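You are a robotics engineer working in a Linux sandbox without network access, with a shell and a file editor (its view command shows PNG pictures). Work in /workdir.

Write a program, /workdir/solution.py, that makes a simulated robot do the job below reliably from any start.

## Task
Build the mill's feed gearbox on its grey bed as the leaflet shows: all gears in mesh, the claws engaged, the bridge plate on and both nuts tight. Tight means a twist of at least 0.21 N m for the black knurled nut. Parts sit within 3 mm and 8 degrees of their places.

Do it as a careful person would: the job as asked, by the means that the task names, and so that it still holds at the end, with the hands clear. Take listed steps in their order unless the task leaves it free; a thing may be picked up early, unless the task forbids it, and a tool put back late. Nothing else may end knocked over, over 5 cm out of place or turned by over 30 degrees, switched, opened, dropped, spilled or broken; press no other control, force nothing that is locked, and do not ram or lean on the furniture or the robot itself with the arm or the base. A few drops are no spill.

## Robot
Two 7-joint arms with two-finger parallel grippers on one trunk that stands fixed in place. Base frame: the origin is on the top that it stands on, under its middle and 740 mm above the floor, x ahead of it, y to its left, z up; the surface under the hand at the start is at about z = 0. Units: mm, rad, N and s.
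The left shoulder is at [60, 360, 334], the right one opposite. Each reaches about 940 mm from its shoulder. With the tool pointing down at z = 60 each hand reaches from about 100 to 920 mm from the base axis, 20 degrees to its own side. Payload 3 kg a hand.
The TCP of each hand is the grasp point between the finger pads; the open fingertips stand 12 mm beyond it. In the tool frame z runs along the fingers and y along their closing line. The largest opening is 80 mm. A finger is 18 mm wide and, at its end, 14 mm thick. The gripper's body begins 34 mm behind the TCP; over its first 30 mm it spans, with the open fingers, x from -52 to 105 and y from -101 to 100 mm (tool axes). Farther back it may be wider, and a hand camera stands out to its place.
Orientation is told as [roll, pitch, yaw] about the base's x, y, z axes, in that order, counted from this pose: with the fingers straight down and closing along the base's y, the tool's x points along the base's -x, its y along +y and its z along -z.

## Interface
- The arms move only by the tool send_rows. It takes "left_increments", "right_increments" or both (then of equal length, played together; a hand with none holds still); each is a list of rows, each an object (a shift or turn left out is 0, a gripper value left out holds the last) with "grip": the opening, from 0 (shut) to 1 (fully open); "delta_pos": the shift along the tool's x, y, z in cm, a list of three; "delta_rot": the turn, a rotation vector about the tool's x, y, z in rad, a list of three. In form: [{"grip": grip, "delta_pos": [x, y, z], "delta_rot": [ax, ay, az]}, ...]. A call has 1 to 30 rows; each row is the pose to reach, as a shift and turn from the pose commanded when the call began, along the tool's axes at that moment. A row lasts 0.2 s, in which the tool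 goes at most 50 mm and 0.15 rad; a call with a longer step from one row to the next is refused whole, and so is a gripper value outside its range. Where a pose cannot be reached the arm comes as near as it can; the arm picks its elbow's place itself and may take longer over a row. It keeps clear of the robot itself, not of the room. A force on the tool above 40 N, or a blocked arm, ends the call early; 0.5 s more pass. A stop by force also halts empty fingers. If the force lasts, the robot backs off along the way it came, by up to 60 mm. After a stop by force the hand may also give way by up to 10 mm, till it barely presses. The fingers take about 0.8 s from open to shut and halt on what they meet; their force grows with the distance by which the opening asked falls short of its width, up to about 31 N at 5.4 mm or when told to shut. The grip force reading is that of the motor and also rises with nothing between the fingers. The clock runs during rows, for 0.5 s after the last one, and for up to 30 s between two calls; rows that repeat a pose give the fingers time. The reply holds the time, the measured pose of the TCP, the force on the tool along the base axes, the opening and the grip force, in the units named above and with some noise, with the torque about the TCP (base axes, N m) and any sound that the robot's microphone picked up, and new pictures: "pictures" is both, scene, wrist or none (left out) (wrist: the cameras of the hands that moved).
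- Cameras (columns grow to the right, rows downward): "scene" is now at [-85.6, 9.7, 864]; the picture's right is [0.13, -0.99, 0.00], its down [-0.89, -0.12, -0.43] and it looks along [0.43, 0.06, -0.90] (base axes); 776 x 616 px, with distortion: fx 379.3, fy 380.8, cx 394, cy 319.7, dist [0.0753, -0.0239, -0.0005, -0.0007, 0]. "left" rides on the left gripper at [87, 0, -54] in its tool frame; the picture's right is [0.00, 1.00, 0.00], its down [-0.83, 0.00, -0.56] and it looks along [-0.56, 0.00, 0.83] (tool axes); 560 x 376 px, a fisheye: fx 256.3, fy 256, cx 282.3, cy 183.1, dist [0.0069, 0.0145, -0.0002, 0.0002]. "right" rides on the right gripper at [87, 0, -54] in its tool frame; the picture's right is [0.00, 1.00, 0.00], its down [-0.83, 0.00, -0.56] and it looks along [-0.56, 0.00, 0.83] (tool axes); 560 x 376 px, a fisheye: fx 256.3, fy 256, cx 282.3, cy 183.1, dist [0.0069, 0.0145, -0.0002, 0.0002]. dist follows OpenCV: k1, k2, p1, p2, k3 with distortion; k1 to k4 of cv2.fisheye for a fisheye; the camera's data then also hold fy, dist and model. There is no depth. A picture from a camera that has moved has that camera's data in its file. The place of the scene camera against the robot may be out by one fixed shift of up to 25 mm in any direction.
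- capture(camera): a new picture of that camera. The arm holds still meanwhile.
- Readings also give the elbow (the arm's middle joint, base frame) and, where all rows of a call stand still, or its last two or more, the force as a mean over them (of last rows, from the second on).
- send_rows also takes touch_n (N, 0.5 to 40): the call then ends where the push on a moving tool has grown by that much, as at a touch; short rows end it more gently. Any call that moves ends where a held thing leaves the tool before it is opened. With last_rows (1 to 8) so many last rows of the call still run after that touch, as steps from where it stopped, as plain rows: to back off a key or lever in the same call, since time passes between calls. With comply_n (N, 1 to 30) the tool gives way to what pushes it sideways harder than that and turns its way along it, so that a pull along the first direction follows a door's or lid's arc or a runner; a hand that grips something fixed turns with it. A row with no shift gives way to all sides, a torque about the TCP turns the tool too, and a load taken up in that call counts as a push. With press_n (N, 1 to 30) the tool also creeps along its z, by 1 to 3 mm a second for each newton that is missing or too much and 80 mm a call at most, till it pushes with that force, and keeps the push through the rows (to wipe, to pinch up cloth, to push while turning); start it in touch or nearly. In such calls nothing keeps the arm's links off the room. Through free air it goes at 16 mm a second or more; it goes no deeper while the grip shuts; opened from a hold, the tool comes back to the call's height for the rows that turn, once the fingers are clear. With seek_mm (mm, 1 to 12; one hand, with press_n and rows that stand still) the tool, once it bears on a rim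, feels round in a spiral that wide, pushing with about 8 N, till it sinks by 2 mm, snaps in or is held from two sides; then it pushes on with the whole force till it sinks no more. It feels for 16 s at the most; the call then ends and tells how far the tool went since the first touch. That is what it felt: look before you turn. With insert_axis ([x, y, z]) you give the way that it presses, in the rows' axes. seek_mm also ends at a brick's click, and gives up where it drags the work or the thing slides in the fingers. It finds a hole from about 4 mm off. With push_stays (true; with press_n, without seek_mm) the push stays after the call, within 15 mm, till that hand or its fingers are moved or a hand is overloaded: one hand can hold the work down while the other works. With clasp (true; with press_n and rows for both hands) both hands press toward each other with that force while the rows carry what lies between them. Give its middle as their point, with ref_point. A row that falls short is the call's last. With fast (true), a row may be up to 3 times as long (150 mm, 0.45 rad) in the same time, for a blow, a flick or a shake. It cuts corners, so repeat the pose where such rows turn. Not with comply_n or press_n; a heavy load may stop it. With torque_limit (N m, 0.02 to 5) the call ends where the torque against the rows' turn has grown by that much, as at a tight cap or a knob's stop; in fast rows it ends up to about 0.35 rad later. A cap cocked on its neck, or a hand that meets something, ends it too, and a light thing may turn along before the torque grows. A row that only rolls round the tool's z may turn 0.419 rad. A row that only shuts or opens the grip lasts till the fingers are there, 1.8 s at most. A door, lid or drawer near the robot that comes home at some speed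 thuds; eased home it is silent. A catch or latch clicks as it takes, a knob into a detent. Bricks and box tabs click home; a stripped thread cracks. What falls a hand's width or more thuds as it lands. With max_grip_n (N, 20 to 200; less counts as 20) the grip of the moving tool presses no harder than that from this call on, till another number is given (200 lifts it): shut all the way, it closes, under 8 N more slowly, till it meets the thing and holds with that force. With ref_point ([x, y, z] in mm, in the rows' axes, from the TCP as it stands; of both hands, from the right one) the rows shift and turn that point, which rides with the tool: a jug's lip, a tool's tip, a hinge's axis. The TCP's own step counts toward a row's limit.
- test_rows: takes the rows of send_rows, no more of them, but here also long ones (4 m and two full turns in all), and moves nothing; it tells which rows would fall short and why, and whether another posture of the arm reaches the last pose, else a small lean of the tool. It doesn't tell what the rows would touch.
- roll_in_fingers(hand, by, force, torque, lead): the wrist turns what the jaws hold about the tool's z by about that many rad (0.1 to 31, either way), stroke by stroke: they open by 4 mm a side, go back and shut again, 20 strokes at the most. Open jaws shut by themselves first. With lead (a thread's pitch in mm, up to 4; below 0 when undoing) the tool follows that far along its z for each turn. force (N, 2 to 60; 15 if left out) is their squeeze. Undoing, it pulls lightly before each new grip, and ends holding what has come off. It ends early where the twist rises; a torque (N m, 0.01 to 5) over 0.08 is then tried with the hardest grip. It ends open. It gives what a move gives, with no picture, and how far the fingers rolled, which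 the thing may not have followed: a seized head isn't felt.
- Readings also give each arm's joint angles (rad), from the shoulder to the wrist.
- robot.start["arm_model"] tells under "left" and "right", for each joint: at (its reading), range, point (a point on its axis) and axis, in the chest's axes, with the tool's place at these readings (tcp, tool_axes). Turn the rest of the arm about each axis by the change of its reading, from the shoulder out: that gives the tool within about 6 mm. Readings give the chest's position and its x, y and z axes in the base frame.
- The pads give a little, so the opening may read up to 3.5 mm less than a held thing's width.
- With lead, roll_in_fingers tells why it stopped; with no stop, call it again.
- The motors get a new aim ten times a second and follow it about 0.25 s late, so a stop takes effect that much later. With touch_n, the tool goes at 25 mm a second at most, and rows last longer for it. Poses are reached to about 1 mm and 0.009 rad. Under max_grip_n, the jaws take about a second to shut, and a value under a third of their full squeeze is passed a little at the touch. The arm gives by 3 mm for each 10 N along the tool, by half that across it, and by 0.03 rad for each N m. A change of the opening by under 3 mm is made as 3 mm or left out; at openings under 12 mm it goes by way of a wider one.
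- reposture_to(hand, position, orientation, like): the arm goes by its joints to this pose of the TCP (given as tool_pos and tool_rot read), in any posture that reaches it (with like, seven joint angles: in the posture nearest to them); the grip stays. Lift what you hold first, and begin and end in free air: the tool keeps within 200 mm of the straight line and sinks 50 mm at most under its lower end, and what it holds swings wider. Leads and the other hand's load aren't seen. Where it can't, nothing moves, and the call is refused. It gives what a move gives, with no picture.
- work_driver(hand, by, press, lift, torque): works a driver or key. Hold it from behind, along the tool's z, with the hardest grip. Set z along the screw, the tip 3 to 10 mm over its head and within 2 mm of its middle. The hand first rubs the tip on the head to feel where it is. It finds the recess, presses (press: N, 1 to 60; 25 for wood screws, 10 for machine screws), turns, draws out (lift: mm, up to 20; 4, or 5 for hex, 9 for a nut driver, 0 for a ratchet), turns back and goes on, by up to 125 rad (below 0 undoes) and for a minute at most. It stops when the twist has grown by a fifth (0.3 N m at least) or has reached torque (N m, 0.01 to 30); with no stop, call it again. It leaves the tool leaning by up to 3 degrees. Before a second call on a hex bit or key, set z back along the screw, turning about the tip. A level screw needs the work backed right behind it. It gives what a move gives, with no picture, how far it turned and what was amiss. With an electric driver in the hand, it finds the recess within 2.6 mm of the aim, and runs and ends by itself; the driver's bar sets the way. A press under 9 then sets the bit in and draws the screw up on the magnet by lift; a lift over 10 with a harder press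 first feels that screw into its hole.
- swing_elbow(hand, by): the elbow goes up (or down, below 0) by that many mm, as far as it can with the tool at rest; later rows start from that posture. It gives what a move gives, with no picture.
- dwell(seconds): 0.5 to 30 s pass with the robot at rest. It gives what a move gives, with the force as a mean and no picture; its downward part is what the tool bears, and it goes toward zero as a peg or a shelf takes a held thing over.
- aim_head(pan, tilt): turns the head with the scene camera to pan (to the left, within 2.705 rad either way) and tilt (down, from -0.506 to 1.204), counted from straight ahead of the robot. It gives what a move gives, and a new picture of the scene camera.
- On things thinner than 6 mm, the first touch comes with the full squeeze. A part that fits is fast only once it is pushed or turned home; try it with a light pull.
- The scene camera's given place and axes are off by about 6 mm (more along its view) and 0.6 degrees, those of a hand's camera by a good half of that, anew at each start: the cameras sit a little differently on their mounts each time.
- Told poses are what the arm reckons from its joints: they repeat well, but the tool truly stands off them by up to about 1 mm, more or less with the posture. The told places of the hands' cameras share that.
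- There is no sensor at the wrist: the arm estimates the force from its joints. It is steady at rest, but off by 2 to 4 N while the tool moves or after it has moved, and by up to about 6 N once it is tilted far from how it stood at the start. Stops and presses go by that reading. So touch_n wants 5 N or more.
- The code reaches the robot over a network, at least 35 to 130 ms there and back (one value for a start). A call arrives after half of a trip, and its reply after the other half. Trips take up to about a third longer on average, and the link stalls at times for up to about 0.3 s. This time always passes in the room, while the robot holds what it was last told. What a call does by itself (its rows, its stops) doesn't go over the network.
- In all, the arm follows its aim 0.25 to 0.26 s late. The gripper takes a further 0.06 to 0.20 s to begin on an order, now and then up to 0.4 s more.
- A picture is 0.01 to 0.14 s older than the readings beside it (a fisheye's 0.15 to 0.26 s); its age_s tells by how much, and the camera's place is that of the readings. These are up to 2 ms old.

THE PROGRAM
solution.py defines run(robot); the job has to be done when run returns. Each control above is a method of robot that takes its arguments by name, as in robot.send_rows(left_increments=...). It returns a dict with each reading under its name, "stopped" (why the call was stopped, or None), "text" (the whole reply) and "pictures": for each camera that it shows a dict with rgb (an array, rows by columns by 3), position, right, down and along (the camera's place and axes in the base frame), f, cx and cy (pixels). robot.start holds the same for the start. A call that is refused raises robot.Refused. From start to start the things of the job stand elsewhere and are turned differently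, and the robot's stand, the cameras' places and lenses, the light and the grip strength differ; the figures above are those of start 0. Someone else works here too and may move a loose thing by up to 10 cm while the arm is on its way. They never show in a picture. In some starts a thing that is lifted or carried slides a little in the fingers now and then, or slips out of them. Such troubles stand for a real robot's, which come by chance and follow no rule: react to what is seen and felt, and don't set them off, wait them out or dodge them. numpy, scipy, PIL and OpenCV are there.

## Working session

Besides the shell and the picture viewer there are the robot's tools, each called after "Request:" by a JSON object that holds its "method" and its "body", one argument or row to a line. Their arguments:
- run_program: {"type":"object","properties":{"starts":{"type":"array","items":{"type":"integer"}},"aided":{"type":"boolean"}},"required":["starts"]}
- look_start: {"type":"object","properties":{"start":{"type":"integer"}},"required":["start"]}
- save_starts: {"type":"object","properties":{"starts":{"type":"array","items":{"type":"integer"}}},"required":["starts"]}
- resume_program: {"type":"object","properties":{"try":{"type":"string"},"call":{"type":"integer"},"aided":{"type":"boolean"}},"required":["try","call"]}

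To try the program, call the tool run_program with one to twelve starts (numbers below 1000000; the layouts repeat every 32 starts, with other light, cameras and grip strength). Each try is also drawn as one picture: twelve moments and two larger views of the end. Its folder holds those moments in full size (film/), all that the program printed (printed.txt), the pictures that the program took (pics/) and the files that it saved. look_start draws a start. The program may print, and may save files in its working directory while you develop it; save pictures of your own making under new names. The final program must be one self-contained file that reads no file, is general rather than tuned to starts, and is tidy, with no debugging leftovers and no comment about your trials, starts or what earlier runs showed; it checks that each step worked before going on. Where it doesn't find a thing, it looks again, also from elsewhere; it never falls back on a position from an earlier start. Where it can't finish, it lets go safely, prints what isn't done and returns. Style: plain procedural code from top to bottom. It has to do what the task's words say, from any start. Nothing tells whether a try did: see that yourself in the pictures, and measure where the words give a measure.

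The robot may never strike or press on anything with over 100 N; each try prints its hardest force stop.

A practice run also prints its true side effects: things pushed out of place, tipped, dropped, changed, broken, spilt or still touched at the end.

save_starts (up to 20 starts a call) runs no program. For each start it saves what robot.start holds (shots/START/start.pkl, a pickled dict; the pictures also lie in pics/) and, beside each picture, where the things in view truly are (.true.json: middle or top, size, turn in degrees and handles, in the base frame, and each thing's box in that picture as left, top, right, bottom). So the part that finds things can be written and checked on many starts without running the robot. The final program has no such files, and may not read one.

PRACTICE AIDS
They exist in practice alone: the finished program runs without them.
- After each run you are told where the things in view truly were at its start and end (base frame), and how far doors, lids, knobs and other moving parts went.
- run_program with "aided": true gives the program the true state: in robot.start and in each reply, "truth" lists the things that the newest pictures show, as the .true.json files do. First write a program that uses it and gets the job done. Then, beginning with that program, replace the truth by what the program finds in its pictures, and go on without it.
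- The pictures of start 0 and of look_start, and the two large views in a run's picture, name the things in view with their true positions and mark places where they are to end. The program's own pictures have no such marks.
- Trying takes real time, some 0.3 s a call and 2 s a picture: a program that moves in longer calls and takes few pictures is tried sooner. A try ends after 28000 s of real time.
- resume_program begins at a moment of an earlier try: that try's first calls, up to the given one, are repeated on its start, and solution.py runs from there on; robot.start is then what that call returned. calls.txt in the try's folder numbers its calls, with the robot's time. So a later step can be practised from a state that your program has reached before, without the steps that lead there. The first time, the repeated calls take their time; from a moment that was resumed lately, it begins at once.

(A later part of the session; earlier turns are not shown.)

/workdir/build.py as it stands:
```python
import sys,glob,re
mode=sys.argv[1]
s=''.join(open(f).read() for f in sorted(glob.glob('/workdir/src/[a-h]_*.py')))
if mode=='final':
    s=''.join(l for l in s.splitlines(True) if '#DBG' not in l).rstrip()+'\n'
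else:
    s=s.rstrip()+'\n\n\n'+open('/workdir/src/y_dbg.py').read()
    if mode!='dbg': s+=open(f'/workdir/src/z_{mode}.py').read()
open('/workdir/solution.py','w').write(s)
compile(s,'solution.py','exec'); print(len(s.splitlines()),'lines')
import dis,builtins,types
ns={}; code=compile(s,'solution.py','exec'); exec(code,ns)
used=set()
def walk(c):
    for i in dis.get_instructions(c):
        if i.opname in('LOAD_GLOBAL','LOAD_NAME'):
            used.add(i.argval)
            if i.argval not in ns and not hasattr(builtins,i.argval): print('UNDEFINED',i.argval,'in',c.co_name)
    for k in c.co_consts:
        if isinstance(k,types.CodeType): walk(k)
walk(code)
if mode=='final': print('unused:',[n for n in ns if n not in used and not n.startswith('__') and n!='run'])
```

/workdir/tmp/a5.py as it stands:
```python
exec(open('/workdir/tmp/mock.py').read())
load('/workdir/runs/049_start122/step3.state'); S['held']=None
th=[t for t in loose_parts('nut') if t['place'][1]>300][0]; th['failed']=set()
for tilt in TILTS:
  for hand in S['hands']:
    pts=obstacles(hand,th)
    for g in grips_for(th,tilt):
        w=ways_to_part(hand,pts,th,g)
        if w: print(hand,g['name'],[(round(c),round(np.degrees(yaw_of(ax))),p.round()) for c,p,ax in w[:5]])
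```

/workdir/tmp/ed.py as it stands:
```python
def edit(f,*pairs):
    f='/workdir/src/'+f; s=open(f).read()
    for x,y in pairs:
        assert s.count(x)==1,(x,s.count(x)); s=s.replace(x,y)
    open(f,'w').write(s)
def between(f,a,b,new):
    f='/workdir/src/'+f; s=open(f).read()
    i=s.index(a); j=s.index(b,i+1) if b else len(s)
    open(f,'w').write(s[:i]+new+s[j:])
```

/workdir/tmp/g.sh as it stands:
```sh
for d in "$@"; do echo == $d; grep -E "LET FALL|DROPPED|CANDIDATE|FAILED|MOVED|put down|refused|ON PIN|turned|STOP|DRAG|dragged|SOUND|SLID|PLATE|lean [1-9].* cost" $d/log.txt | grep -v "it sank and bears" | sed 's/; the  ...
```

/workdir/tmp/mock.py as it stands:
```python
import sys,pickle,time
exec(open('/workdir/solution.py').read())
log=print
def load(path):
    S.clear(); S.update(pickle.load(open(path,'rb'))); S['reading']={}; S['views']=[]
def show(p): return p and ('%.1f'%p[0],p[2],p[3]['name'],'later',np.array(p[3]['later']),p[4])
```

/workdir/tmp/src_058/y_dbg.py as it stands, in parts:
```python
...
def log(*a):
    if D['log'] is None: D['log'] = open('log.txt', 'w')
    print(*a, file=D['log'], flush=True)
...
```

```bash
cd /workdir && cat >> tmp/ed.py <<'E'
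def ed(f,x,y): edit(f+'.py',(x,y))
E
sed -i 's/^edit(/ed(/' tmp/e1.py && python3 tmp/e1.py && python3 build.py t9; python3 tmp/a5.py
```

```text
1936 lines
right (-0.35, 0.0, 0.0, 79.0, 7, 0.0, -22.0) [(31, -180, array([166., 291.,  19.])), (31, -177, array([167., 291.,  19.])), (33, -171, array([170., 291.,  19.])), (33, -174, array([168., 291.,  19.]))]
right (-0.35, 0.0, 0.0, 79.0, -4, 0.0, -22.0) [(13, -171, array([179., 293.,  16.])), (15, -168, array([180., 293.,  16.])), (16, -174, array([178., 292.,  16.])), (22, -165, array([181., 294.,  16.])), (25, -162, array([182., 295.,  16.]))]
right (-0.45, 0.0, 0.0, 79.0, 9, 0.0, -22.0) [(27, -174, array([168., 291.,  20.])), (28, -171, array([170., 291.,  20.])), (30, -168, array([171., 291.,  20.]))]
right (-0.45, 0.0, 0.0, 43.0, 9, np.float64(-0.45), 0.0) [(29, -177, array([166., 313.,  20.])), (29, -174, array([166., 313.,  20.])), (35, -171, array([166., 313.,  20.])), (44, -168, array([166., 313.,  20.]))]
right (-0.45, 0.0, 0.0, 79.0, 9, np.float64(-0.45), -22.0) [(22, -174, array([168., 291.,  20.])), (23, -171, array([170., 291.,  20.])), (25, -168, array([171., 291.,  20.]))]
right (-0.45, 0.0, 0.0, 43.0, -2, 0.0, 0.0) [(25, -186, array([176., 312.,  16.]))]
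right (-0.45, 0.0, 0.0, 79.0, -2, 0.0, -22.0) [(19, -171, array([179., 293.,  16.]))]
right (-0.45, 0.0, 0.0, 79.0, -2, 0.0, 22.0) [(25, -192, array([180., 332.,  16.])), (28, -195, array([181., 331.,  16.]))]
right (-0.45, 0.0, 0.0, 43.0, -2, np.float64(-0.45), 0.0) [(16, -180, array([176., 313.,  16.])), (16, -183, array([176., 312.,  16.])), (16, -177, array([176., 313.,  16.])), (17, -174, array([176., 314.,  16.])), (18, -171, array([176., 314.,  16.]))]
right (-0.45, 0.0, 0.0, 79.0, -2, np.float64(-0.45), -22.0) [(18, -171, array([179., 293.,  16.]))]
right (-0.45, 0.0, 0.0, 79.0, -2, np.float64(-0.45), 22.0) [(14, -183, array([177., 334.,  16.])), (17, -189, array([179., 333.,  16.])), (17, -186, array([178., 334.,  16.])), (18, -180, array([176., 335.,  16.])), (18, -192, array([180., 332.,  16.]))]
right (-0.55, 0.0, 0.0, 79.0, 13, 0.0, -22.0) [(35, -162, array([173., 292.,  25.]))]
right (-0.55, 0.0, 0.0, 79.0, 13, np.float64(-0.45), -22.0) [(33, -162, array([173., 292.,  25.]))]
right (-0.55, 0.0, 0.0, 79.0, 13, np.float64(-0.45), 22.0) [(24, -186, array([168., 335.,  25.]))]
```

Request:
{"method": "resume_program", "body": {
  "try": "049_start122",
  "call": 222,
  "aided": true
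}}

```text
start 122: the program ran to its end; ended at 524 s after 74 calls; force stops 0; side effects: none; picture: runs/059_start122/film.png
truly, at the start (base frame, mm): steel axle middle [247.0, 435.0, 44.0], turned -103.0 degrees; steel axle middle [238.0, 396.0, 44.0], turned -103.0 degrees; flanged bush middle [414.0, 269.0, 24.0], turned 75.0 degrees; steel axle middle [230.0, 357.0, 44.0], turned -103.0 degrees; flanged bush middle [343.0, 268.0, 24.0], turned -98.0 degrees; steel gear middle [281.0, -60.0, 12.0], turned -173.0 degrees; brass gear middle [289.0, -154.0, 12.0], turned 27.0 degrees; short spacer middle [476.0, 88.0, 12.0], turned -48.0 degrees; cream gear middle [391.0, -124.0, 9.0], turned -119.0 degrees; blue pillar middle [456.0, 396.0, 24.0], turned 180.0 degrees; blue pillar middle [459.0, 328.0, 24.0], turned 29.0 degrees; bridge plate middle [387.0, 62.0, 5.0], turned -102.0 degrees; black knurled nut middle [165.0, 313.0, 9.0], turned -98.0 degrees; gearbox leaflet middle [631.0, 150.0, 133.0], turned -90.0 degrees; axle stand middle [238.0, 396.0, 10.0], turned -103.0 degrees
truly, at the end (base frame, mm): flanged bush middle [414.0, 269.0, 24.0], turned 75.0 degrees; flanged bush middle [343.0, 268.0, 24.0], turned -98.0 degrees; short spacer middle [476.0, 88.0, 12.0], turned -48.0 degrees; cream gear middle [391.0, -124.0, 9.0], turned -119.0 degrees; blue pillar middle [456.0, 396.0, 24.0], turned 180.0 degrees; blue pillar middle [459.0, 328.0, 24.0], turned 29.0 degrees; bridge plate middle [387.0, 62.0, 5.0], turned -102.0 degrees; black knurled nut middle [520.0, -142.0, 9.0], turned 105.0 degrees; red handwheel middle [402.0, -340.0, 34.0], turned -90.0 degrees; bridge clamp middle [237.0, 830.0, 10.0], turned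 -94.0 degrees; bridge clamp middle [237.0, 915.0, 10.0], turned -85.0 degrees; locating pin middle [257.0, 1010.0, 26.0], turned -90.0 degrees; handwheel leaflet middle [631.0, -530.0, 133.0], turned -90.0 degrees; thick washer middle [302.0, 828.0, 3.0], turned -90.0 degrees; thick washer middle [302.0, 890.0, 3.0], turned -90.0 degrees; locating pin middle [257.0, 1050.0, 26.0], turned -90.0 degrees
```

```bash
cd /workdir && cat runs/059_start122/log.txt | cut -c1-220
```

```text
later nut [166.   312.83   0.  ] None
('nut', -115.0, 78.0) right (-0.35, 0.0, 0.0, 79.0, -4, 0.0, -22.0) [166.   312.83   0.  ] lean 0.00 cost 35.3 True t 299.3
   no posture right [179.41 292.73  15.86] -2.98
   no posture right [180.4  293.43  15.86] -2.93
   no posture right [178.15 291.94  15.86] -3.04
   no posture right [181.35 294.17  15.86] -2.88
   no posture right [182.27 294.96  15.86] -2.83
   no posture right [183.14 295.8   15.86] -2.78
later nut [166.   312.83   0.  ] None
('nut', -115.0, 78.0) right (-0.35, 0.0, 0.0, 79.0, 7, 0.0, -22.0) [166.   312.83   0.  ] lean 0.00 cost 61.1 True t 299.3
   no posture right [166.   290.83  19.36] -3.14
   no posture right [167.1  290.86  19.36] -3.09
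   no posture right [169.54 291.12  19.36] -2.98
   no posture right [168.2  290.94  19.36] -3.04
later nut [166.   312.83   0.  ] None
('nut', -115.0, 78.0) right (-0.45, 0.0, 0.0, 43.0, -2, np.float64(-0.45), 0.0) [166.   312.83   0.  ] lean 0.00 cost 80.8 False t 299.3
   no posture right [176.   312.83  16.22] -3.14
   no posture right [175.99 312.33  16.22] -3.19
   no posture right [175.99 313.33  16.22] -3.09
   no posture right [175.95 313.83  16.22] -3.04
   no posture right [175.87 314.45  16.22] -2.98
   no posture right [175.95 311.84  16.22] -3.24
   no posture right [175.78 314.94  16.22] -2.93
   no posture right [175.66 315.42  16.22] -2.88
later nut [166.   312.83   0.  ] None
('nut', -115.0, 78.0) right (-0.45, 0.0, 0.0, 43.0, -2, 0.0, 0.0) [166.   312.83   0.  ] lean 0.00 cost 97.1 False t 299.3
   no posture right [175.95 311.84  16.22] -3.24
later nut [166.   312.83   0.  ] None
('nut', -115.0, 78.0) right (-0.45, 0.0, 0.0, 43.0, 9, np.float64(-0.45), 0.0) [166.   312.83   0.  ] lean 0.00 cost 116.6 False t 299.3
   no posture right [166.   312.83  19.72] -3.09
   no posture right [166.   312.83  19.72] -3.04
   no posture right [166.   312.83  19.72] -2.98
   no posture right [166.   312.83  19.72] -2.93
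later nut [166.   312.83   0.  ] None
('nut', -115.0, 78.0) right (-0.45, 0.0, 0.0, 79.0, -2, 0.0, -22.0) [166.   312.83   0.  ] lean 0.00 cost 135.1 False t 299.3
   fit nut [165.4  312.93   0.  ] moved [-0.6  0.1  0. ] 0.00 score 0.87 truth 0.4
      try lean 0.00 yaw 0.00 floor 0 [165.3  312.93   8.5 ] filled 0.73 [0.87] [0.47] spread 0.0 => 1.20
      try lean 1.57 yaw 3.14 floor 0 [168.4  313.23  14.6 ] filled 0.79 [0.5] [0.25] spread 0.0 => 0.99
      try lean 3.14 yaw 0.00 floor 0 [163.4  313.03   8.5 ] filled 0.75 [0.52] [0.29] spread 0.0 => 0.92
      try lean 1.57 yaw 6.02 floor 0 [163.5  313.93  14.6 ] filled 0.79 [0.56] [0.24] spread 0.0 => 0.98
   TOUCHED 0.0 [  0.31   0.38 147.38] False
   PICK FAILED [  0.31   0.38 147.38] None 79.4
later nut [165.4  312.93   0.  ] None
('nut', -115.0, 78.0) right (-0.45, 0.0, 0.0, 79.0, 9, 0.0, -22.0) [165.4  312.93   0.  ] lean 0.00 cost 151.8 False t 423.7
   no posture right [167.6  291.04  19.72] -3.04
   no posture right [168.94 291.22  19.72] -2.98
   no posture right [170.02 291.43  19.72] -2.93
later nut [165.4  312.93   0.  ] None
('nut', -115.0, 78.0) right (-0.45, 0.0, 0.0, 79.0, 9, np.float64(-0.45), -22.0) [165.4  312.93   0.  ] lean 0.00 cost 169.4 False t 423.7
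   no posture right [167.6  291.04  19.72] -3.04
   no posture right [168.94 291.22  19.72] -2.98
   no posture right [170.02 291.43  19.72] -2.93
later nut [165.4  312.93   0.  ] None
('nut', -115.0, 78.0) right (-0.45, 0.0, 0.0, 79.0, -2, np.float64(-0.45), 22.0) [165.4  312.93   0.  ] lean 0.00 cost 184.4 False t 423.7
   no posture right [176.49 334.41  16.22] -3.19
   no posture right [178.81 333.04  16.22] -3.30
   no posture right [177.55 333.83  16.22] -3.24
   no posture right [179.8  332.34  16.22] -3.35
   no posture right [175.4  334.93  16.22] -3.14
   no posture right [180.75 331.6   16.22] -3.40
later nut [165.4  312.93   0.  ] None
('nut', -115.0, 78.0) right (-0.45, 0.0, 0.0, 79.0, -2, np.float64(-0.45), -22.0) [165.4  312.93   0.  ] lean 0.00 cost 201.2 False t 423.7
   fit nut [165.7  312.73   0.  ] moved [ 0.3 -0.2  0. ] 0.00 score 0.85 truth 0.7
      try lean 0.00 yaw 0.00 floor 0 [165.7  312.73   8.5 ] filled 0.38 [0.84] [0.51] spread 0.0 => 0.89
      try lean 1.57 yaw 3.93 floor 0 [171.4  316.53  14.6 ] filled 0.33 [0.37] [0.09] spread 0.0 => 0.37
      try lean 3.14 yaw 0.00 floor 0 [156.9  313.63   8.5 ] filled 0.36 [0.47] [0.21] spread 0.0 => 0.46
      try lean 1.57 yaw 6.81 floor 0 [183.6  314.53  14.6 ] filled 0.32 [0.42] [0.1] spread 0.0 => 0.37
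   grip right width 28.6 [0.19 0.27 0.18]
   down [-0.42 -0.03  0.27] stopped in row 6 ( [2.3, 2.8, -0.5]
   put down nut [ 519.58 -142.41    0.  ] yaw 0.00 lean 0.00 cost 3.3 z 0.0
[('nut', array([178.  ,   8.83,   0.  ])), ('nut', array([ 519.58, -142.41,    0.  ]))]
```

```bash
cd /workdir && python3 build.py dbg && rm -rf tmp/src_060 && cp -r src tmp/src_060
```

```text
1925 lines
```

Request:
{"method": "run_program", "body": {
  "starts": [154,156,171,174,176,178,179,182,184,189,190,191],
  "aided": true
}}

```text
start 154: the program ran to its end; ended at 1768 s after 1038 calls; force stops 0; side effects: none; picture: runs/060_start154/film.png
truly, at the start (base frame, mm): steel axle middle [247.0, 435.0, 44.0], turned -103.0 degrees; steel axle middle [239.0, 396.0, 44.0], turned -103.0 degrees; flanged bush middle [414.0, 269.0, 24.0], turned 75.0 degrees; steel axle middle [230.0, 357.0, 44.0], turned -103.0 degrees; flanged bush middle [343.0, 268.0, 24.0], turned -98.0 degrees; steel gear middle [281.0, -60.0, 12.0], turned -173.0 degrees; short spacer middle [476.0, 88.0, 12.0], turned -48.0 degrees; cream gear middle [391.0, -124.0, 9.0], turned -119.0 degrees; blue pillar middle [456.0, 396.0, 24.0], turned 180.0 degrees; blue pillar middle [459.0, 328.0, 24.0], turned 29.0 degrees; bridge plate middle [387.0, 62.0, 5.0], turned -102.0 degrees; black knurled nut middle [165.0, 313.0, 9.0], turned -99.0 degrees; gearbox leaflet middle [631.0, 150.0, 133.0], turned -90.0 degrees; axle stand middle [239.0, 396.0, 10.0], turned -103.0 degrees; brass thumb nut middle [437.0, 835.0, 9.0], turned 90.0 degrees; brass thumb nut middle [367.0, 835.0, 9.0], turned 90.0 degrees
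truly, at the end (base frame, mm): steel axle middle [267.0, 210.0, 43.0], turned 148.0 degrees; flanged bush middle [267.0, 210.0, 44.0], turned 68.0 degrees; steel axle middle [267.0, 157.0, 43.0], turned 146.0 degrees; steel axle middle [267.0, 105.0, 43.0], turned -47.0 degrees; black gear middle [267.0, 210.0, 45.0], turned 81.0 degrees; steel gear middle [267.0, 157.0, 36.0], turned -149.0 degrees; brass gear middle [267.0, 157.0, 54.0], turned 73.0 degrees; cream gear middle [267.0, 105.0, 56.0], turned -105.0 degrees; blue pillar middle [267.0, 42.0, 44.0], turned 135.0 degrees; blue pillar middle [267.0, 258.0, 44.0], turned 74.0 degrees; bridge plate middle [266.0, 149.0, 72.0], turned -90.0 degrees; black knurled nut middle [267.0, 43.0, 86.0], turned -177.0 degrees; black knurled nut middle [267.0, 257.0, 86.0], turned 54.0 degrees; bridge clamp middle [237.0, 830.0, 10.0], turned -94.0 degrees; bridge clamp middle [237.0, 915.0, 10.0], turned -85.0 degrees; locating pin middle [257.0, 1010.0, 26.0], turned -90.0 degrees
The gearbox is built.

start 156: the program ran to its end; ended at 1868 s after 1170 calls; force stops 0; side effects: none; picture: runs/060_start156/film.png
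truly, at the start (base frame, mm): steel axle middle [140.0, 161.0, 44.0], turned -70.0 degrees; flanged bush middle [187.0, -128.0, 24.0], turned 115.0 degrees; steel axle middle [153.0, 123.0, 44.0], turned -70.0 degrees; flanged bush middle [326.0, 168.0, 24.0], turned 57.0 degrees; steel axle middle [167.0, 86.0, 44.0], turned -70.0 degrees; flanged bush middle [70.0, 250.0, 24.0], turned 163.0 degrees; black gear middle [237.0, -260.0, 21.0], turned 113.0 degrees; steel gear middle [91.0, -227.0, 12.0], turned 151.0 degrees; brass gear middle [316.0, -320.0, 12.0], turned -79.0 degrees; short spacer middle [474.0, -373.0, 12.0], turned -118.0 degrees; cream gear middle [419.0, -216.0, 9.0], turned 41.0 degrees; blue pillar middle [444.0, 136.0, 24.0], turned -126.0 degrees; blue pillar middle [460.0, 34.0, 24.0], turned 40.0 degrees; bridge plate middle [335.0, -81.0, 5.0], turned -91.0 degrees; black knurled nut middle [408.0, 49.0, 9.0], turned 176.0 degrees; black knurled nut middle [394.0, -349.0, 9.0], turned 28.0 degrees
truly, at the end (base frame, mm): black gear middle [267.0, 10.0, 45.0], turned 152.0 degrees; steel gear middle [267.0, -42.0, 36.0], turned 61.0 degrees; brass gear middle [267.0, -42.0, 54.0], turned -57.0 degrees; cream gear middle [267.0, -95.0, 56.0], turned 85.0 degrees; blue pillar middle [267.0, 57.0, 44.0], turned 174.0 degrees; blue pillar middle [267.0, -158.0, 44.0], turned -49.0 degrees; bridge plate middle [267.0, -50.0, 72.0], turned -90.0 degrees; black knurled nut middle [267.0, 57.0, 86.0], turned -113.0 degrees; black knurled nut middle [267.0, -157.0, 86.0], turned 67.0 degrees; axle stand middle [153.0, 123.0, 10.0], turned -70.0 degrees; gearbox leaflet middle [618.0, -9.0, 133.0], turned -94.0 degrees; graduated dial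 middle [252.0, -500.0, 10.0], turned -90.0 degrees
The gearbox is built.

start 171: the program ran to its end; ended at 1453 s after 967 calls; force stops 0; side effects: none; picture: runs/060_start171/film.png
truly, at the start (base frame, mm): steel axle middle [233.0, 348.0, 44.0], turned -93.0 degrees; steel axle middle [231.0, 308.0, 44.0], turned -93.0 degrees; flanged bush middle [176.0, 72.0, 24.0], turned 40.0 degrees; steel axle middle [229.0, 268.0, 44.0], turned -93.0 degrees; black gear middle [402.0, -66.0, 21.0], turned -20.0 degrees; steel gear middle [315.0, -170.0, 12.0], turned 32.0 degrees; short spacer middle [211.0, -161.0, 12.0], turned -38.0 degrees; cream gear middle [461.0, -216.0, 9.0], turned -66.0 degrees; blue pillar middle [311.0, 308.0, 24.0], turned -9.0 degrees; blue pillar middle [321.0, -45.0, 24.0], turned 158.0 degrees; bridge plate middle [375.0, 117.0, 5.0], turned -98.0 degrees; black knurled nut middle [297.0, 247.0, 9.0], turned -130.0 degrees; black knurled nut middle [439.0, 138.0, 9.0], turned 88.0 degrees; gearbox leaflet middle [587.0, 173.0, 133.0], turned -96.0 degrees; axle stand middle [231.0, 308.0, 10.0], turned -93.0 degrees
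truly, at the end (base frame, mm): steel axle middle [267.0, 5.0, 43.0], turned -47.0 degrees; flanged bush middle [267.0, 110.0, 44.0], turned -105.0 degrees; steel axle middle [267.0, 57.0, 43.0], turned -152.0 degrees; flanged bush middle [267.0, 5.0, 44.0], turned 114.0 degrees; steel axle middle [267.0, 110.0, 43.0], turned -104.0 degrees; black gear middle [267.0, 111.0, 45.0], turned 6.0 degrees; steel gear middle [266.0, 57.0, 36.0], turned 106.0 degrees; brass gear middle [267.0, 57.0, 54.0], turned -129.0 degrees; cream gear middle [268.0, 5.0, 56.0], turned -36.0 degrees; blue pillar middle [267.0, 158.0, 44.0], turned 37.0 degrees; blue pillar middle [267.0, -57.0, 44.0], turned 89.0 degrees; bridge plate middle [267.0, 50.0, 72.0], turned -90.0 degrees; black knurled nut middle [267.0, -58.0, 86.0], turned 171.0 degrees; black knurled nut middle [267.0, 157.0, 86.0], turned -106.0 degrees; locating pin stand middle [257.0, 970.0, 10.0], turned -90.0 degrees; thick washer middle [302.0, 728.0, 3.0], turned -90.0 degrees
The gearbox is built.

start 174: the program ran to its end; ended at 1676 s after 1067 calls; force stops 1, the hardest at 40 N; side effects: none; picture: runs/060_start174/film.png
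truly, at the start (base frame, mm): steel axle middle [293.0, 345.0, 44.0], turned -93.0 degrees; flanged bush middle [368.0, 75.0, 24.0], turned -49.0 degrees; steel axle middle [291.0, 305.0, 44.0], turned -93.0 degrees; flanged bush middle [448.0, 356.0, 24.0], turned 70.0 degrees; steel axle middle [289.0, 265.0, 44.0], turned -93.0 degrees; flanged bush middle [220.0, 404.0, 24.0], turned -120.0 degrees; black gear middle [494.0, -154.0, 21.0], turned 98.0 degrees; steel gear middle [391.0, -35.0, 12.0], turned 142.0 degrees; brass gear middle [311.0, -206.0, 12.0], turned 19.0 degrees; short spacer middle [305.0, -323.0, 12.0], turned 21.0 degrees; cream gear middle [224.0, -196.0, 9.0], turned -173.0 degrees; blue pillar middle [132.0, 220.0, 24.0], turned -31.0 degrees; blue pillar middle [494.0, 71.0, 24.0], turned 150.0 degrees; bridge plate middle [88.0, 60.0, 5.0], turned -91.0 degrees; black knurled nut middle [356.0, 193.0, 9.0], turned 27.0 degrees; black knurled nut middle [422.0, -144.0, 9.0], turned -126.0 degrees
truly, at the end (base frame, mm): black gear middle [267.0, 111.0, 45.0], turned -172.0 degrees; steel gear middle [268.0, 58.0, 36.0], turned 146.0 degrees; brass gear middle [268.0, 58.0, 54.0], turned 9.0 degrees; cream gear middle [267.0, 5.0, 56.0], turned -139.0 degrees; blue pillar middle [267.0, -57.0, 44.0], turned -31.0 degrees; blue pillar middle [267.0, 158.0, 44.0], turned -105.0 degrees; bridge plate middle [267.0, 51.0, 72.0], turned -90.0 degrees; black knurled nut middle [267.0, -57.0, 86.0], turned 15.0 degrees; black knurled nut middle [267.0, 158.0, 86.0], turned -24.0 degrees; gearbox leaflet middle [640.0, 25.0, 133.0], turned -88.0 degrees; graduated dial middle [252.0, -400.0, 10.0], turned -90.0 degrees
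The gearbox is built.

start 176: the program ran to its end; ended at 1552 s after 1046 calls; force stops 0; side effects: none; picture: runs/060_start176/film.png
truly, at the start (base frame, mm): steel axle middle [245.0, 340.0, 44.0], turned -90.0 degrees; flanged bush middle [176.0, 18.0, 24.0], turned -101.0 degrees; steel axle middle [245.0, 300.0, 44.0], turned -90.0 degrees; flanged bush middle [120.0, 185.0, 24.0], turned 36.0 degrees; steel axle middle [245.0, 260.0, 44.0], turned -90.0 degrees; flanged bush middle [387.0, 385.0, 24.0], turned -11.0 degrees; steel gear middle [176.0, -230.0, 12.0], turned 22.0 degrees; brass gear middle [375.0, -169.0, 12.0], turned 57.0 degrees; short spacer middle [464.0, -62.0, 12.0], turned -118.0 degrees; cream gear middle [341.0, -279.0, 9.0], turned -25.0 degrees; blue pillar middle [335.0, 383.0, 24.0], turned 178.0 degrees; blue pillar middle [328.0, -22.0, 24.0], turned -124.0 degrees; bridge plate middle [389.0, 11.0, 5.0], turned -82.0 degrees; black knurled nut middle [394.0, 297.0, 9.0], turned 98.0 degrees; black knurled nut middle [455.0, 231.0, 9.0], turned 37.0 degrees; gearbox leaflet middle [629.0, 34.0, 133.0], turned -90.0 degrees
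truly, at the end (base frame, mm): bridge plate middle [267.0, 50.0, 72.0], turned -90.0 degrees; black knurled nut middle [267.0, -58.0, 86.0], turned -3.0 degrees; gearbox leaflet middle [629.0, 34.0, 133.0], turned -90.0 degrees; graduated dial middle [252.0, -400.0, 10.0], turned -90.0 degrees; axle stand middle [245.0, 299.0, 10.0], turned -90.0 degrees
The gearbox is built.

start 178: the program ran to its end; ended at 1799 s after 1150 calls; force stops 0; side effects: none; picture: runs/060_start178/film.png
truly, at the start (base frame, mm): steel axle middle [217.0, 289.0, 44.0], turned -87.0 degrees; flanged bush middle [240.0, 360.0, 24.0], turned 153.0 degrees; steel axle middle [219.0, 249.0, 44.0], turned -87.0 degrees; flanged bush middle [405.0, 180.0, 24.0], turned 164.0 degrees; steel axle middle [221.0, 209.0, 44.0], turned -87.0 degrees; flanged bush middle [82.0, 198.0, 24.0], turned 127.0 degrees; black gear middle [157.0, -80.0, 21.0], turned 44.0 degrees; steel gear middle [288.0, -166.0, 12.0], turned 145.0 degrees; brass gear middle [68.0, -150.0, 12.0], turned -81.0 degrees; short spacer middle [460.0, 154.0, 12.0], turned -126.0 degrees; cream gear middle [426.0, -133.0, 9.0], turned -177.0 degrees; blue pillar middle [359.0, 281.0, 24.0], turned 147.0 degrees; blue pillar middle [359.0, 362.0, 24.0], turned 15.0 degrees; bridge plate middle [348.0, 97.0, 5.0], turned 95.0 degrees; black knurled nut middle [280.0, 444.0, 9.0], turned -49.0 degrees; black knurled nut middle [400.0, -281.0, 9.0], turned -149.0 degrees
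truly, at the end (base frame, mm): black gear middle [267.0, 110.0, 45.0], turned 87.0 degrees; steel gear middle [267.0, 57.0, 36.0], turned -151.0 degrees; brass gear middle [267.0, 57.0, 54.0], turned -132.0 degrees; cream gear middle [268.0, 6.0, 56.0], turned -146.0 degrees; blue pillar middle [267.0, 158.0, 44.0], turned 162.0 degrees; blue pillar middle [267.0, -57.0, 44.0], turned 15.0 degrees; bridge plate middle [267.0, 50.0, 72.0], turned -90.0 degrees; black knurled nut middle [267.0, -58.0, 86.0], turned 155.0 degrees; axle stand middle [219.0, 248.0, 10.0], turned -87.0 degrees; gearbox leaflet middle [633.0, 66.0, 133.0], turned -88.0 degrees; graduated dial middle [252.0, -400.0, 10.0], turned -90.0 degrees
The gearbox is built.

start 179: the program ran to its end; ended at 2480 s after 1493 calls; force stops 0; side effects: none; picture: runs/060_start179/film.png
truly, at the start (base frame, mm): steel axle middle [164.0, 22.0, 44.0], turned -116.0 degrees; flanged bush middle [501.0, -9.0, 24.0], turned 67.0 degrees; steel axle middle [146.0, -13.0, 44.0], turned -116.0 degrees; flanged bush middle [117.0, -132.0, 24.0], turned 36.0 degrees; steel axle middle [129.0, -49.0, 44.0], turned -116.0 degrees; flanged bush middle [416.0, 180.0, 24.0], turned 92.0 degrees; black gear middle [207.0, -504.0, 21.0], turned 151.0 degrees; steel gear middle [226.0, -410.0, 12.0], turned -145.0 degrees; brass gear middle [167.0, -205.0, 12.0], turned -161.0 degrees; short spacer middle [236.0, -323.0, 12.0], turned -137.0 degrees; cream gear middle [442.0, -417.0, 9.0], turned -101.0 degrees; blue pillar middle [356.0, 101.0, 24.0], turned 160.0 degrees; blue pillar middle [118.0, 95.0, 24.0], turned -117.0 degrees; bridge plate middle [365.0, -147.0, 5.0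], turned 92.0 degrees; black knurled nut middle [331.0, 159.0, 9.0], turned 167.0 degrees; black knurled nut middle [478.0, -277.0, 9.0], turned -67.0 degrees
truly, at the end (base frame, mm): black gear middle [266.0, -89.0, 45.0], turned 128.0 degrees; steel gear middle [267.0, -143.0, 36.0], turned -171.0 degrees; brass gear middle [267.0, -143.0, 54.0], turned 66.0 degrees; cream gear middle [267.0, -195.0, 56.0], turned -87.0 degrees; blue pillar middle [267.0, -43.0, 44.0], turned 115.0 degrees; blue pillar middle [267.0, -257.0, 44.0], turned -162.0 degrees; bridge plate middle [267.0, -150.0, 72.0], turned -90.0 degrees; black knurled nut middle [267.0, -257.0, 86.0], turned 159.0 degrees; black knurled nut middle [267.0, -42.0, 86.0], turned 58.0 degrees; axle stand middle [145.0, -12.0, 10.0], turned -115.0 degrees; black collar middle [242.0, -690.0, 6.0], turned -90.0 degrees; gearbox leaflet middle [640.0, -24.0, 133.0], turned -89.0 degrees; graduated dial middle [252.0, -600.0, 10.0], turned -90.0 degrees
The gearbox is built.

start 182: the program ran to its end; ended at 1540 s after 959 calls; force stops 0; side effects: none; picture: runs/060_start182/film.png
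truly, at the start (base frame, mm): steel axle middle [190.0, 272.0, 44.0], turned -53.0 degrees; flanged bush middle [464.0, 117.0, 24.0], turned 111.0 degrees; steel axle middle [214.0, 240.0, 44.0], turned -53.0 degrees; flanged bush middle [354.0, 140.0, 24.0], turned -15.0 degrees; steel axle middle [238.0, 208.0, 44.0], turned -53.0 degrees; flanged bush middle [184.0, 113.0, 24.0], turned 154.0 degrees; black gear middle [383.0, -282.0, 21.0], turned -126.0 degrees; steel gear middle [474.0, -188.0, 12.0], turned 88.0 degrees; brass gear middle [154.0, -62.0, 12.0], turned 62.0 degrees; short spacer middle [209.0, -272.0, 12.0], turned -58.0 degrees; cream gear middle [470.0, -390.0, 9.0], turned 0.0 degrees; blue pillar middle [355.0, 288.0, 24.0], turned 161.0 degrees; blue pillar middle [356.0, 195.0, 24.0], turned 57.0 degrees; bridge plate middle [362.0, -100.0, 5.0], turned -94.0 degrees; black knurled nut middle [304.0, 283.0, 9.0], turned 7.0 degrees; black knurled nut middle [462.0, -82.0, 9.0], turned -104.0 degrees
truly, at the end (base frame, mm): steel axle middle [267.0, -95.0, 43.0], turned 11.0 degrees; steel axle middle [267.0, -43.0, 43.0], turned -78.0 degrees; steel axle middle [267.0, 10.0, 43.0], turned -101.0 degrees; black gear middle [267.0, 11.0, 45.0], turned -116.0 degrees; steel gear middle [267.0, -42.0, 36.0], turned 117.0 degrees; brass gear middle [267.0, -42.0, 54.0], turned 129.0 degrees; cream gear middle [268.0, -95.0, 56.0], turned 165.0 degrees; blue pillar middle [267.0, -158.0, 44.0], turned 26.0 degrees; blue pillar middle [267.0, 57.0, 44.0], turned 42.0 degrees; bridge plate middle [267.0, -50.0, 72.0], turned -90.0 degrees; black knurled nut middle [267.0, -157.0, 86.0], turned -100.0 degrees; black knurled nut middle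 [267.0, 58.0, 86.0], turned -18.0 degrees; locating pin middle [257.0, 850.0, 26.0], turned -90.0 degrees; locating pin middle [257.0, 890.0, 26.0], turned -90.0 degrees; locating pin middle [257.0, 810.0, 26.0], turned -90.0 degrees; locating pin middle [257.0, 930.0, 26.0], turned -90.0 degrees
The gearbox is built.

start 184: the program ran to its end; ended at 1665 s after 1084 calls; force stops 0; side effects: none; picture: runs/060_start184/film.png
truly, at the start (base frame, mm): steel axle middle [168.0, 249.0, 44.0], turned -106.0 degrees; flanged bush middle [178.0, -32.0, 24.0], turned 17.0 degrees; steel axle middle [157.0, 211.0, 44.0], turned -106.0 degrees; flanged bush middle [479.0, -44.0, 24.0], turned 46.0 degrees; steel axle middle [146.0, 173.0, 44.0], turned -106.0 degrees; flanged bush middle [271.0, 178.0, 24.0], turned 49.0 degrees; black gear middle [313.0, -338.0, 21.0], turned 87.0 degrees; steel gear middle [47.0, -201.0, 12.0], turned -67.0 degrees; brass gear middle [228.0, -269.0, 12.0], turned 68.0 degrees; short spacer middle [336.0, -142.0, 12.0], turned 111.0 degrees; cream gear middle [434.0, -237.0, 9.0], turned -169.0 degrees; blue pillar middle [152.0, 17.0, 24.0], turned -109.0 degrees; blue pillar middle [537.0, 249.0, 24.0], turned 25.0 degrees; bridge plate middle [399.0, 1.0, 5.0], turned -83.0 degrees; black knurled nut middle [260.0, 385.0, 9.0], turned 20.0 degrees; black knurled nut middle [425.0, 217.0, 9.0], turned -5.0 degrees
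truly, at the end (base frame, mm): steel axle middle [267.0, -95.0, 43.0], turned -31.0 degrees; steel axle middle [267.0, -42.0, 43.0], turned -101.0 degrees; flanged bush middle [267.0, 10.0, 44.0], turned 131.0 degrees; black gear middle [267.0, 11.0, 45.0], turned 28.0 degrees; steel gear middle [267.0, -43.0, 36.0], turned -136.0 degrees; brass gear middle [267.0, -42.0, 54.0], turned 121.0 degrees; short spacer middle [267.0, -94.0, 36.0], turned 16.0 degrees; cream gear middle [267.0, -94.0, 56.0], turned -109.0 degrees; blue pillar middle [267.0, 58.0, 44.0], turned -154.0 degrees; blue pillar middle [267.0, -158.0, 44.0], turned -20.0 degrees; bridge plate middle [267.0, -50.0, 72.0], turned -90.0 degrees; black knurled nut middle [267.0, -157.0, 86.0], turned 118.0 degrees; black knurled nut middle [267.0, 58.0, 86.0], turned -41.0 degrees; locating pin stand middle [257.0, 870.0, 10.0], turned -90.0 degrees; gearbox leaflet middle [631.0, -50.0, 133.0], turned -90.0 degrees; bridge clamp middle [237.0, 715.0, 10.0], turned -85.0 degrees
The gearbox is built.

start 189: the program ran to its end; ended at 1642 s after 1102 calls; force stops 1, the hardest at 40 N; side effects: none; picture: runs/060_start189/film.png
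truly, at the start (base frame, mm): steel axle middle [358.0, 115.0, 44.0], turned -93.0 degrees; flanged bush middle [150.0, -5.0, 24.0], turned -62.0 degrees; steel axle middle [356.0, 75.0, 44.0], turned -93.0 degrees; flanged bush middle [236.0, 265.0, 24.0], turned 107.0 degrees; steel axle middle [354.0, 35.0, 44.0], turned -93.0 degrees; flanged bush middle [195.0, -57.0, 24.0], turned -145.0 degrees; black gear middle [544.0, -307.0, 21.0], turned 18.0 degrees; steel gear middle [368.0, -243.0, 12.0], turned 47.0 degrees; brass gear middle [362.0, -94.0, 12.0], turned 24.0 degrees; short spacer middle [175.0, -112.0, 12.0], turned -96.0 degrees; cream gear middle [303.0, -365.0, 9.0], turned 120.0 degrees; blue pillar middle [139.0, 245.0, 24.0], turned 57.0 degrees; blue pillar middle [239.0, 123.0, 24.0], turned 20.0 degrees; bridge plate middle [446.0, 21.0, 5.0], turned 85.0 degrees; black knurled nut middle [505.0, 211.0, 9.0], turned -147.0 degrees; black knurled nut middle [142.0, -194.0, 9.0], turned -98.0 degrees
truly, at the end (base frame, mm): flanged bush middle [267.0, -95.0, 44.0], turned 87.0 degrees; black gear middle [266.0, 10.0, 45.0], turned 47.0 degrees; steel gear middle [268.0, -42.0, 36.0], turned 127.0 degrees; brass gear middle [268.0, -42.0, 54.0], turned 27.0 degrees; short spacer middle [268.0, -96.0, 36.0], turned -163.0 degrees; cream gear middle [268.0, -95.0, 56.0], turned -148.0 degrees; blue pillar middle [267.0, -157.0, 44.0], turned 177.0 degrees; blue pillar middle [267.0, 57.0, 44.0], turned 80.0 degrees; bridge plate middle [267.0, -50.0, 72.0], turned -90.0 degrees; black knurled nut middle [267.0, 58.0, 86.0], turned -164.0 degrees; black knurled nut middle [267.0, -157.0, 86.0], turned -57.0 degrees; axle stand middle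 [356.0, 75.0, 10.0], turned -93.0 degrees; gearbox leaflet middle [631.0, -50.0, 133.0], turned -90.0 degrees; graduated dial middle [252.0, -500.0, 10.0], turned -90.0 degrees
The gearbox is built.

start 190: the program ran to its end; ended at 1799 s after 1176 calls; force stops 0; side effects: none; picture: runs/060_start190/film.png
truly, at the start (base frame, mm): steel axle middle [254.0, 228.0, 44.0], turned -89.0 degrees; flanged bush middle [314.0, 249.0, 24.0], turned 131.0 degrees; steel axle middle [255.0, 188.0, 44.0], turned -89.0 degrees; flanged bush middle [323.0, -107.0, 24.0], turned -91.0 degrees; steel axle middle [256.0, 148.0, 44.0], turned -89.0 degrees; flanged bush middle [189.0, -125.0, 24.0], turned -66.0 degrees; black gear middle [127.0, -29.0, 21.0], turned 59.0 degrees; steel gear middle [456.0, -274.0, 12.0], turned 175.0 degrees; brass gear middle [363.0, -398.0, 12.0], turned -173.0 degrees; short spacer middle [64.0, -201.0, 12.0], turned 87.0 degrees; cream gear middle [532.0, -384.0, 9.0], turned 93.0 degrees; blue pillar middle [239.0, 73.0, 24.0], turned -2.0 degrees; blue pillar middle [394.0, 253.0, 24.0], turned 53.0 degrees; bridge plate middle [433.0, -15.0, 5.0], turned -118.0 degrees; black knurled nut middle [327.0, 101.0, 9.0], turned -68.0 degrees; black knurled nut middle [293.0, -452.0, 9.0], turned -27.0 degrees
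truly, at the end (base frame, mm): flanged bush middle [267.0, -92.0, 44.0], turned 35.0 degrees; steel axle middle [267.0, -92.0, 43.0], turned -123.0 degrees; flanged bush middle [267.0, -144.0, 44.0], turned -61.0 degrees; flanged bush middle [267.0, -40.0, 44.0], turned -142.0 degrees; black gear middle [267.0, -39.0, 45.0], turned 29.0 degrees; steel gear middle [267.0, -92.0, 36.0], turned -175.0 degrees; brass gear middle [267.0, -92.0, 54.0], turned -53.0 degrees; short spacer middle [267.0, -145.0, 36.0], turned -66.0 degrees; cream gear middle [267.0, -144.0, 56.0], turned 108.0 degrees; blue pillar middle [267.0, -208.0, 44.0], turned -2.0 degrees; blue pillar middle [267.0, 8.0, 44.0], turned 24.0 degrees; bridge plate middle [267.0, -99.0, 72.0], turned -90.0 degrees; black knurled nut middle [267.0, 8.0, 86.0], turned -47.0 degrees; black knurled nut middle [267.0, -207.0, 86.0], turned 43.0 degrees; gearbox leaflet middle [635.0, -41.0, 133.0], turned -92.0 degrees; graduated dial middle [252.0, -550.0, 10.0], turned -90.0 degrees
The gearbox is built.

start 191: the program ran to its end; ended at 1682 s after 1049 calls; force stops 0; side effects: none; picture: runs/060_start191/film.png
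truly, at the start (base frame, mm): steel axle middle [290.0, 416.0, 44.0], turned -76.0 degrees; flanged bush middle [405.0, 319.0, 24.0], turned 15.0 degrees; steel axle middle [300.0, 377.0, 44.0], turned -76.0 degrees; steel axle middle [310.0, 339.0, 44.0], turned -76.0 degrees; flanged bush middle [193.0, 266.0, 24.0], turned -25.0 degrees; black gear middle [175.0, 181.0, 21.0], turned 29.0 degrees; steel gear middle [349.0, -158.0, 12.0], turned 30.0 degrees; short spacer middle [367.0, -26.0, 12.0], turned -167.0 degrees; cream gear middle [458.0, -39.0, 9.0], turned -88.0 degrees; blue pillar middle [462.0, 348.0, 24.0], turned 113.0 degrees; blue pillar middle [484.0, 101.0, 24.0], turned -28.0 degrees; bridge plate middle [386.0, 145.0, 5.0], turned -91.0 degrees; black knurled nut middle [327.0, 252.0, 9.0], turned -177.0 degrees; black knurled nut middle [158.0, 110.0, 9.0], turned 164.0 degrees; gearbox leaflet middle [625.0, 115.0, 133.0], turned -91.0 degrees; axle stand middle [300.0, 377.0, 10.0], turned -76.0 degrees
truly, at the end (base frame, mm): steel axle middle [267.0, 105.0, 43.0], turned -143.0 degrees; flanged bush middle [267.0, 210.0, 44.0], turned 43.0 degrees; steel axle middle [267.0, 158.0, 43.0], turned -101.0 degrees; flanged bush middle [267.0, 158.0, 44.0], turned -158.0 degrees; steel axle middle [267.0, 210.0, 43.0], turned -78.0 degrees; flanged bush middle [267.0, 105.0, 44.0], turned -43.0 degrees; black gear middle [266.0, 210.0, 45.0], turned 146.0 degrees; steel gear middle [267.0, 157.0, 36.0], turned 90.0 degrees; brass gear middle [267.0, 158.0, 54.0], turned 83.0 degrees; short spacer middle [267.0, 105.0, 36.0], turned 164.0 degrees; cream gear middle [268.0, 105.0, 56.0], turned -14.0 degrees; blue pillar middle [267.0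, 42.0, 44.0], turned 67.0 degrees; blue pillar middle [267.0, 258.0, 44.0], turned 107.0 degrees; bridge plate middle [267.0, 150.0, 72.0], turned -90.0 degrees; black knurled nut middle [267.0, 43.0, 86.0], turned -137.0 degrees; black knurled nut middle [267.0, 258.0, 86.0], turned -83.0 degrees
The gearbox is built.
```

```bash
cd /workdir; N=30 bash tmp/g.sh runs/060_start* | grep -v "refused" | cut -c1-160; python3 - <<'E'
import glob,re,collections
d=collections.defaultdict(list)
for f in sorted(glob.glob('runs/060_*/log.txt')):
    for l in open(f):
        m=re.match(r'\s+FELT (.*) tilt (\S+) (\S+) likely (\S+)',l)
        if m: d[m[1]].append((float(m[3]),float(m[4]),float(m[2])))
for k,v in d.items(): print(k,' '.join('%.1f'%a+('' if abs(b)<1.2 else '(%.1f)'%b)+('' if not t else '[t%.2f]'%t) for a,b,t in v))
E
```

```text
== runs/060_start154
 PICK FAILED [ 1.15 -0.49 146.58] None 79.0
 put down nut [ 520.24 -142.97 0. ] yaw 0.00 lean 0.00 cost 3.3 z 0.0
 turned 39.0 8
 turned 39.0 7
== runs/060_start156
DRAG plate [336. -81. 0.] left ('drag', np.float64(0.0), 0.0, 0.0) cost 3.9 t 240.2
 dragged [29.29 -0.35 0.1 ] [-2.0, -0.3, 7.0] [([362.0, -82.0, 5.0], 0)]
 PLATE 0.7993246912956238 [362.5 -81.6 0. ] 1.55 [([362.0, -82.0, 5.0], 0)]
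 put down plate [340.2 257.2 0. ] yaw 3.14 lean 0.00 cost 10.5 z 0.0
 PICK FAILED [ 1.44 -1.17 114.08] None 30.0
 put down steel gear [399.54 -83.45 0. ] yaw 0.00 lean 0.00 cost 3.5 z 0.0
 turned 39.0 8
 turned 39.0 8
== runs/060_start171
 turned 39.0 13
 turned 39.0 11
== runs/060_start174
 STOP send_rows the held thing left the tool
DROPPED bush [221.96 403.81 117.1 ] 430.9 the held thing left the tool
 CANDIDATE bush [221.96 403.81 0. ] 1.12 [175.06 455.41 10.26] lean 1.67 yaw 2.24 truly [([174.0, 455.0, 10.0], 96)]
('bush', -52.5, 20.0) left (0.9, 1.57, 0.0, 61.0, 0, 0.0, 0.0) [189.49 437.02 12.7 ] lean 1.67 cost 57.9 False t 451.3
 put down bush [420.08 257.7 12.7 ] yaw 1.84 lean 1.67 cost 5.4 z 12.7
 CANDIDATE bush [413.83 280.23 0. ] 1.37 [413.13 279.33 10.26] lean 1.67 yaw 1.83 truly [([413.0, 279.0, 10.0], 96)]
('bush', -52.5, 20.0) left (-0.42, 3.14, 0.0, 30.0, -37, 0.0, 0.0) [419.18 256.75 12.7 ] lean 1.67 cost 12.5 True t 510.2
 STOP send_rows the force on the tool passed its limit at 40 N (the readings are from after the stop)
 PICK FAILED [ 1.55 -0.28 13. ] None 44.1
 MOVED plate err 2.3
 turned 39.0 7
 turned 39.0 7
== runs/060_start176
== runs/060_start178
 put down plate [419.84 37.35 0. ] yaw 2.09 lean 0.00 cost 2.7 z 0.0
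 STOP send_rows the held thing left the tool
DROPPED steel gear [ 287.87 -165.12 140.1 ] 698.0 the held thing left the tool
 CANDIDATE steel gear [ 287.87 -165.12 0. ] 1.14 [ 286.67 -166.72 11.5 ] lean 0.00 yaw 0.00 truly [([286.0, -167.0, 12.0], 0)]
 STOP send_rows the held thing left the tool
DROPPED plate [420.37 37.47 150.8 ] 1131.9 the held thing left the tool
 PLATE 0.8403823375701904 [362.37 -2.53 0. ] 1.85 [([363.0, -2.0, 5.0], 180)]
 turned 39.0 5
 turned 40.0 8
== runs/060_start179
 put down plate [ 399.83 -101.67 0. ] yaw 4.71 lean 0.00 cost 2.1 z 0.0
 CANDIDATE bush [414. 180. 0.] 1.42 [404.4 111.8 23.5] lean 0.00 yaw 0.00 truly [([405.0, 111.0, 24.0], 0)]
 STOP send_rows the held thing left the tool
DROPPED steel gear [ 364.67 -409.69 178.9 ] 680.2 the held thing left the tool
 CANDIDATE steel gear [ 364.67 -409.69 0. ] 1.03 [ 369.87 -411.69 11.5 ] lean 0.00 yaw 0.00 truly [([369.0, -411.0, 12.0], 0)]
 STOP reposture_to stopped (left hand): the held thing left the tool
DROPPED pillar [249.07 22.06 175.1 ] 1071.5 stopped (left hand): the held thing left the tool
 CANDIDATE pillar [249.07 22.06 0. ] 1.08 [200.97 -5.64 10. ] lean 1.57 yaw 1.75 truly [([201.0, -6.0, 10.0], 90)]
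('pillar', -115.0, 20.0) left (0.0, 3.14, 0.6, 22.0, -20, 0.0, 0.0) [205.31 -29.25 10. ] lean 1.57 cost 79.2 False t 1087.8
 put down pillar [439.62 97.96 10. ] yaw 1.84 lean 1.57 cost 1.0 z 10.0
 CANDIDATE pillar [433.2 121.09 0. ] 1.17 [431.4 113.59 10. ] lean 1.57 yaw 1.83 truly [([432.0, 113.0, 10.0], 90)]
('pillar', -115.0, 20.0) right (-0.42, 3.14, 0.0, 34.0, -36, 0.0, 0.0) [437.61 90.41 10. ] lean 1.57 cost 14.2 True t 1141.5
('pillar', -115.0, 20.0) right (-0.35, 3.14, 0.0, 34.0, -37, 0.0, 0.0) [437.61 90.41 10. ] lean 1.57 cost 29.0 True t 1179.5
('pillar', -115.0, 20.0) right (-0.45, 3.14, 0.0, 34.0, -35, 0.0, 0.0) [437.61 90.41 10. ] lean 1.57 cost 44.3 True t 1219.8
== runs/060_start182
 put down plate [400.47 -22.13 0. ] yaw 1.57 lean 0.00 cost 2.2 z 0.0
 turned 39.0 5
 turned 39.0 7
== runs/060_start184
 PICK FAILED [0.3 0.23 8.94] None 41.0
 STOP send_rows the arm was blocked (arm near the robot's body)
 PICK FAILED [-0.5 0.23 33.74] the arm was blocked (arm near the robot's body)
 STOP send_rows the arm was blocked (arm near the robot's body)
 PICK FAILED [ 0.9 -0.17 8.44] the arm was blocked (arm near the robot's body)
 STOP send_rows the arm was blocked (arm near the robot's body)
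 STOP send_rows the arm was blocked (arm near the robot's body)
 STOP send_rows the arm was blocked (arm near the robot's body)
 STOP reposture_to stopped (right hand): the held thing left the tool
DROPPED steel gear [277.53 173.25 274.72] 658.7 stopped (right hand): the held thing left the tool
 CANDIDATE steel gear [277.53 173.25 0. ] 1.08 [267.43 190.55 11.5 ] lean 0.00 yaw 0.00 truly [([269.0, 191.0, 12.0], 0)]
 turned 39.0 5
 turned 39.0 5
== runs/060_start189
 CANDIDATE bush [150. -4.79 0. ] 0.28 [203.9 -51.59 10.26] lean 1.67 yaw 3.26 truly [([175.0, 75.0, 24.0], 0)]
 CANDIDATE bush [174. 74.21 0. ] 1.44 [173.9 75.21 23.5 ] lean 0.00 yaw 0.00 truly [([175.0, 75.0, 24.0], 0)]
== runs/060_start190
 turned 39.0 6
== runs/060_start191
axle 0.5[t0.20] 0.7 -0.3 0.1 0.1 0.0 0.4 0.3 0.6 0.6 0.4 0.6 0.3 0.4 0.1 0.3 0.1 0.2 0.5 0.5 0.3 0.1 0.4 0.4 0.0 0.0 -0.1 0.7 0.5 0.6 -0.1 0.2 0.2 0.1 0.3 0.5
bush -0.2 -0.3 0.7 0.4 0.2 0.2 0.5 0.5 0.5 0.8 1.0 1.1(1.5) 0.5 0.3 0.4 0.2 0.5 0.3 0.3 0.4 0.4 0.3 0.3 0.4 0.1 0.2 0.3 0.8 0.3 0.6 0.5 0.2 0.6 0.2 0.3 0.3
black gear 0.5[t0.20] 0.3 0.3 0.7 0.1 0.2 0.3 0.2 0.3(4.0) 0.6 0.0 0.3
steel gear -0.1 0.2 0.3 1.0 0.2 0.4 0.4(1.3) 0.4 0.3 0.4 0.0 0.2
spacer 0.7 0.3 -0.1 0.9 0.5 0.3 0.3[t0.20] 0.2 0.3(5.1) 0.5 0.6 0.3
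brass gear -0.7 -0.5 -0.5 0.3 -0.1 -0.1 0.0 -0.1 -0.2 0.1 -0.4 -0.2
cream gear -0.8 -0.5 -0.1 0.4(5.5) -0.4 -0.2(3.7) -0.1[t0.20] -0.3 -0.2 0.1 0.0 -0.3
pillar -0.7 0.2 -0.2 -0.3 0.0 -0.1 -0.1 0.1 0.0 -0.1 -0.3 -0.3 0.0 -0.2[t0.35] -0.2 -0.2 -0.2 -0.2 0.1 -0.1 0.0 0.0 -0.3 -0.1
```

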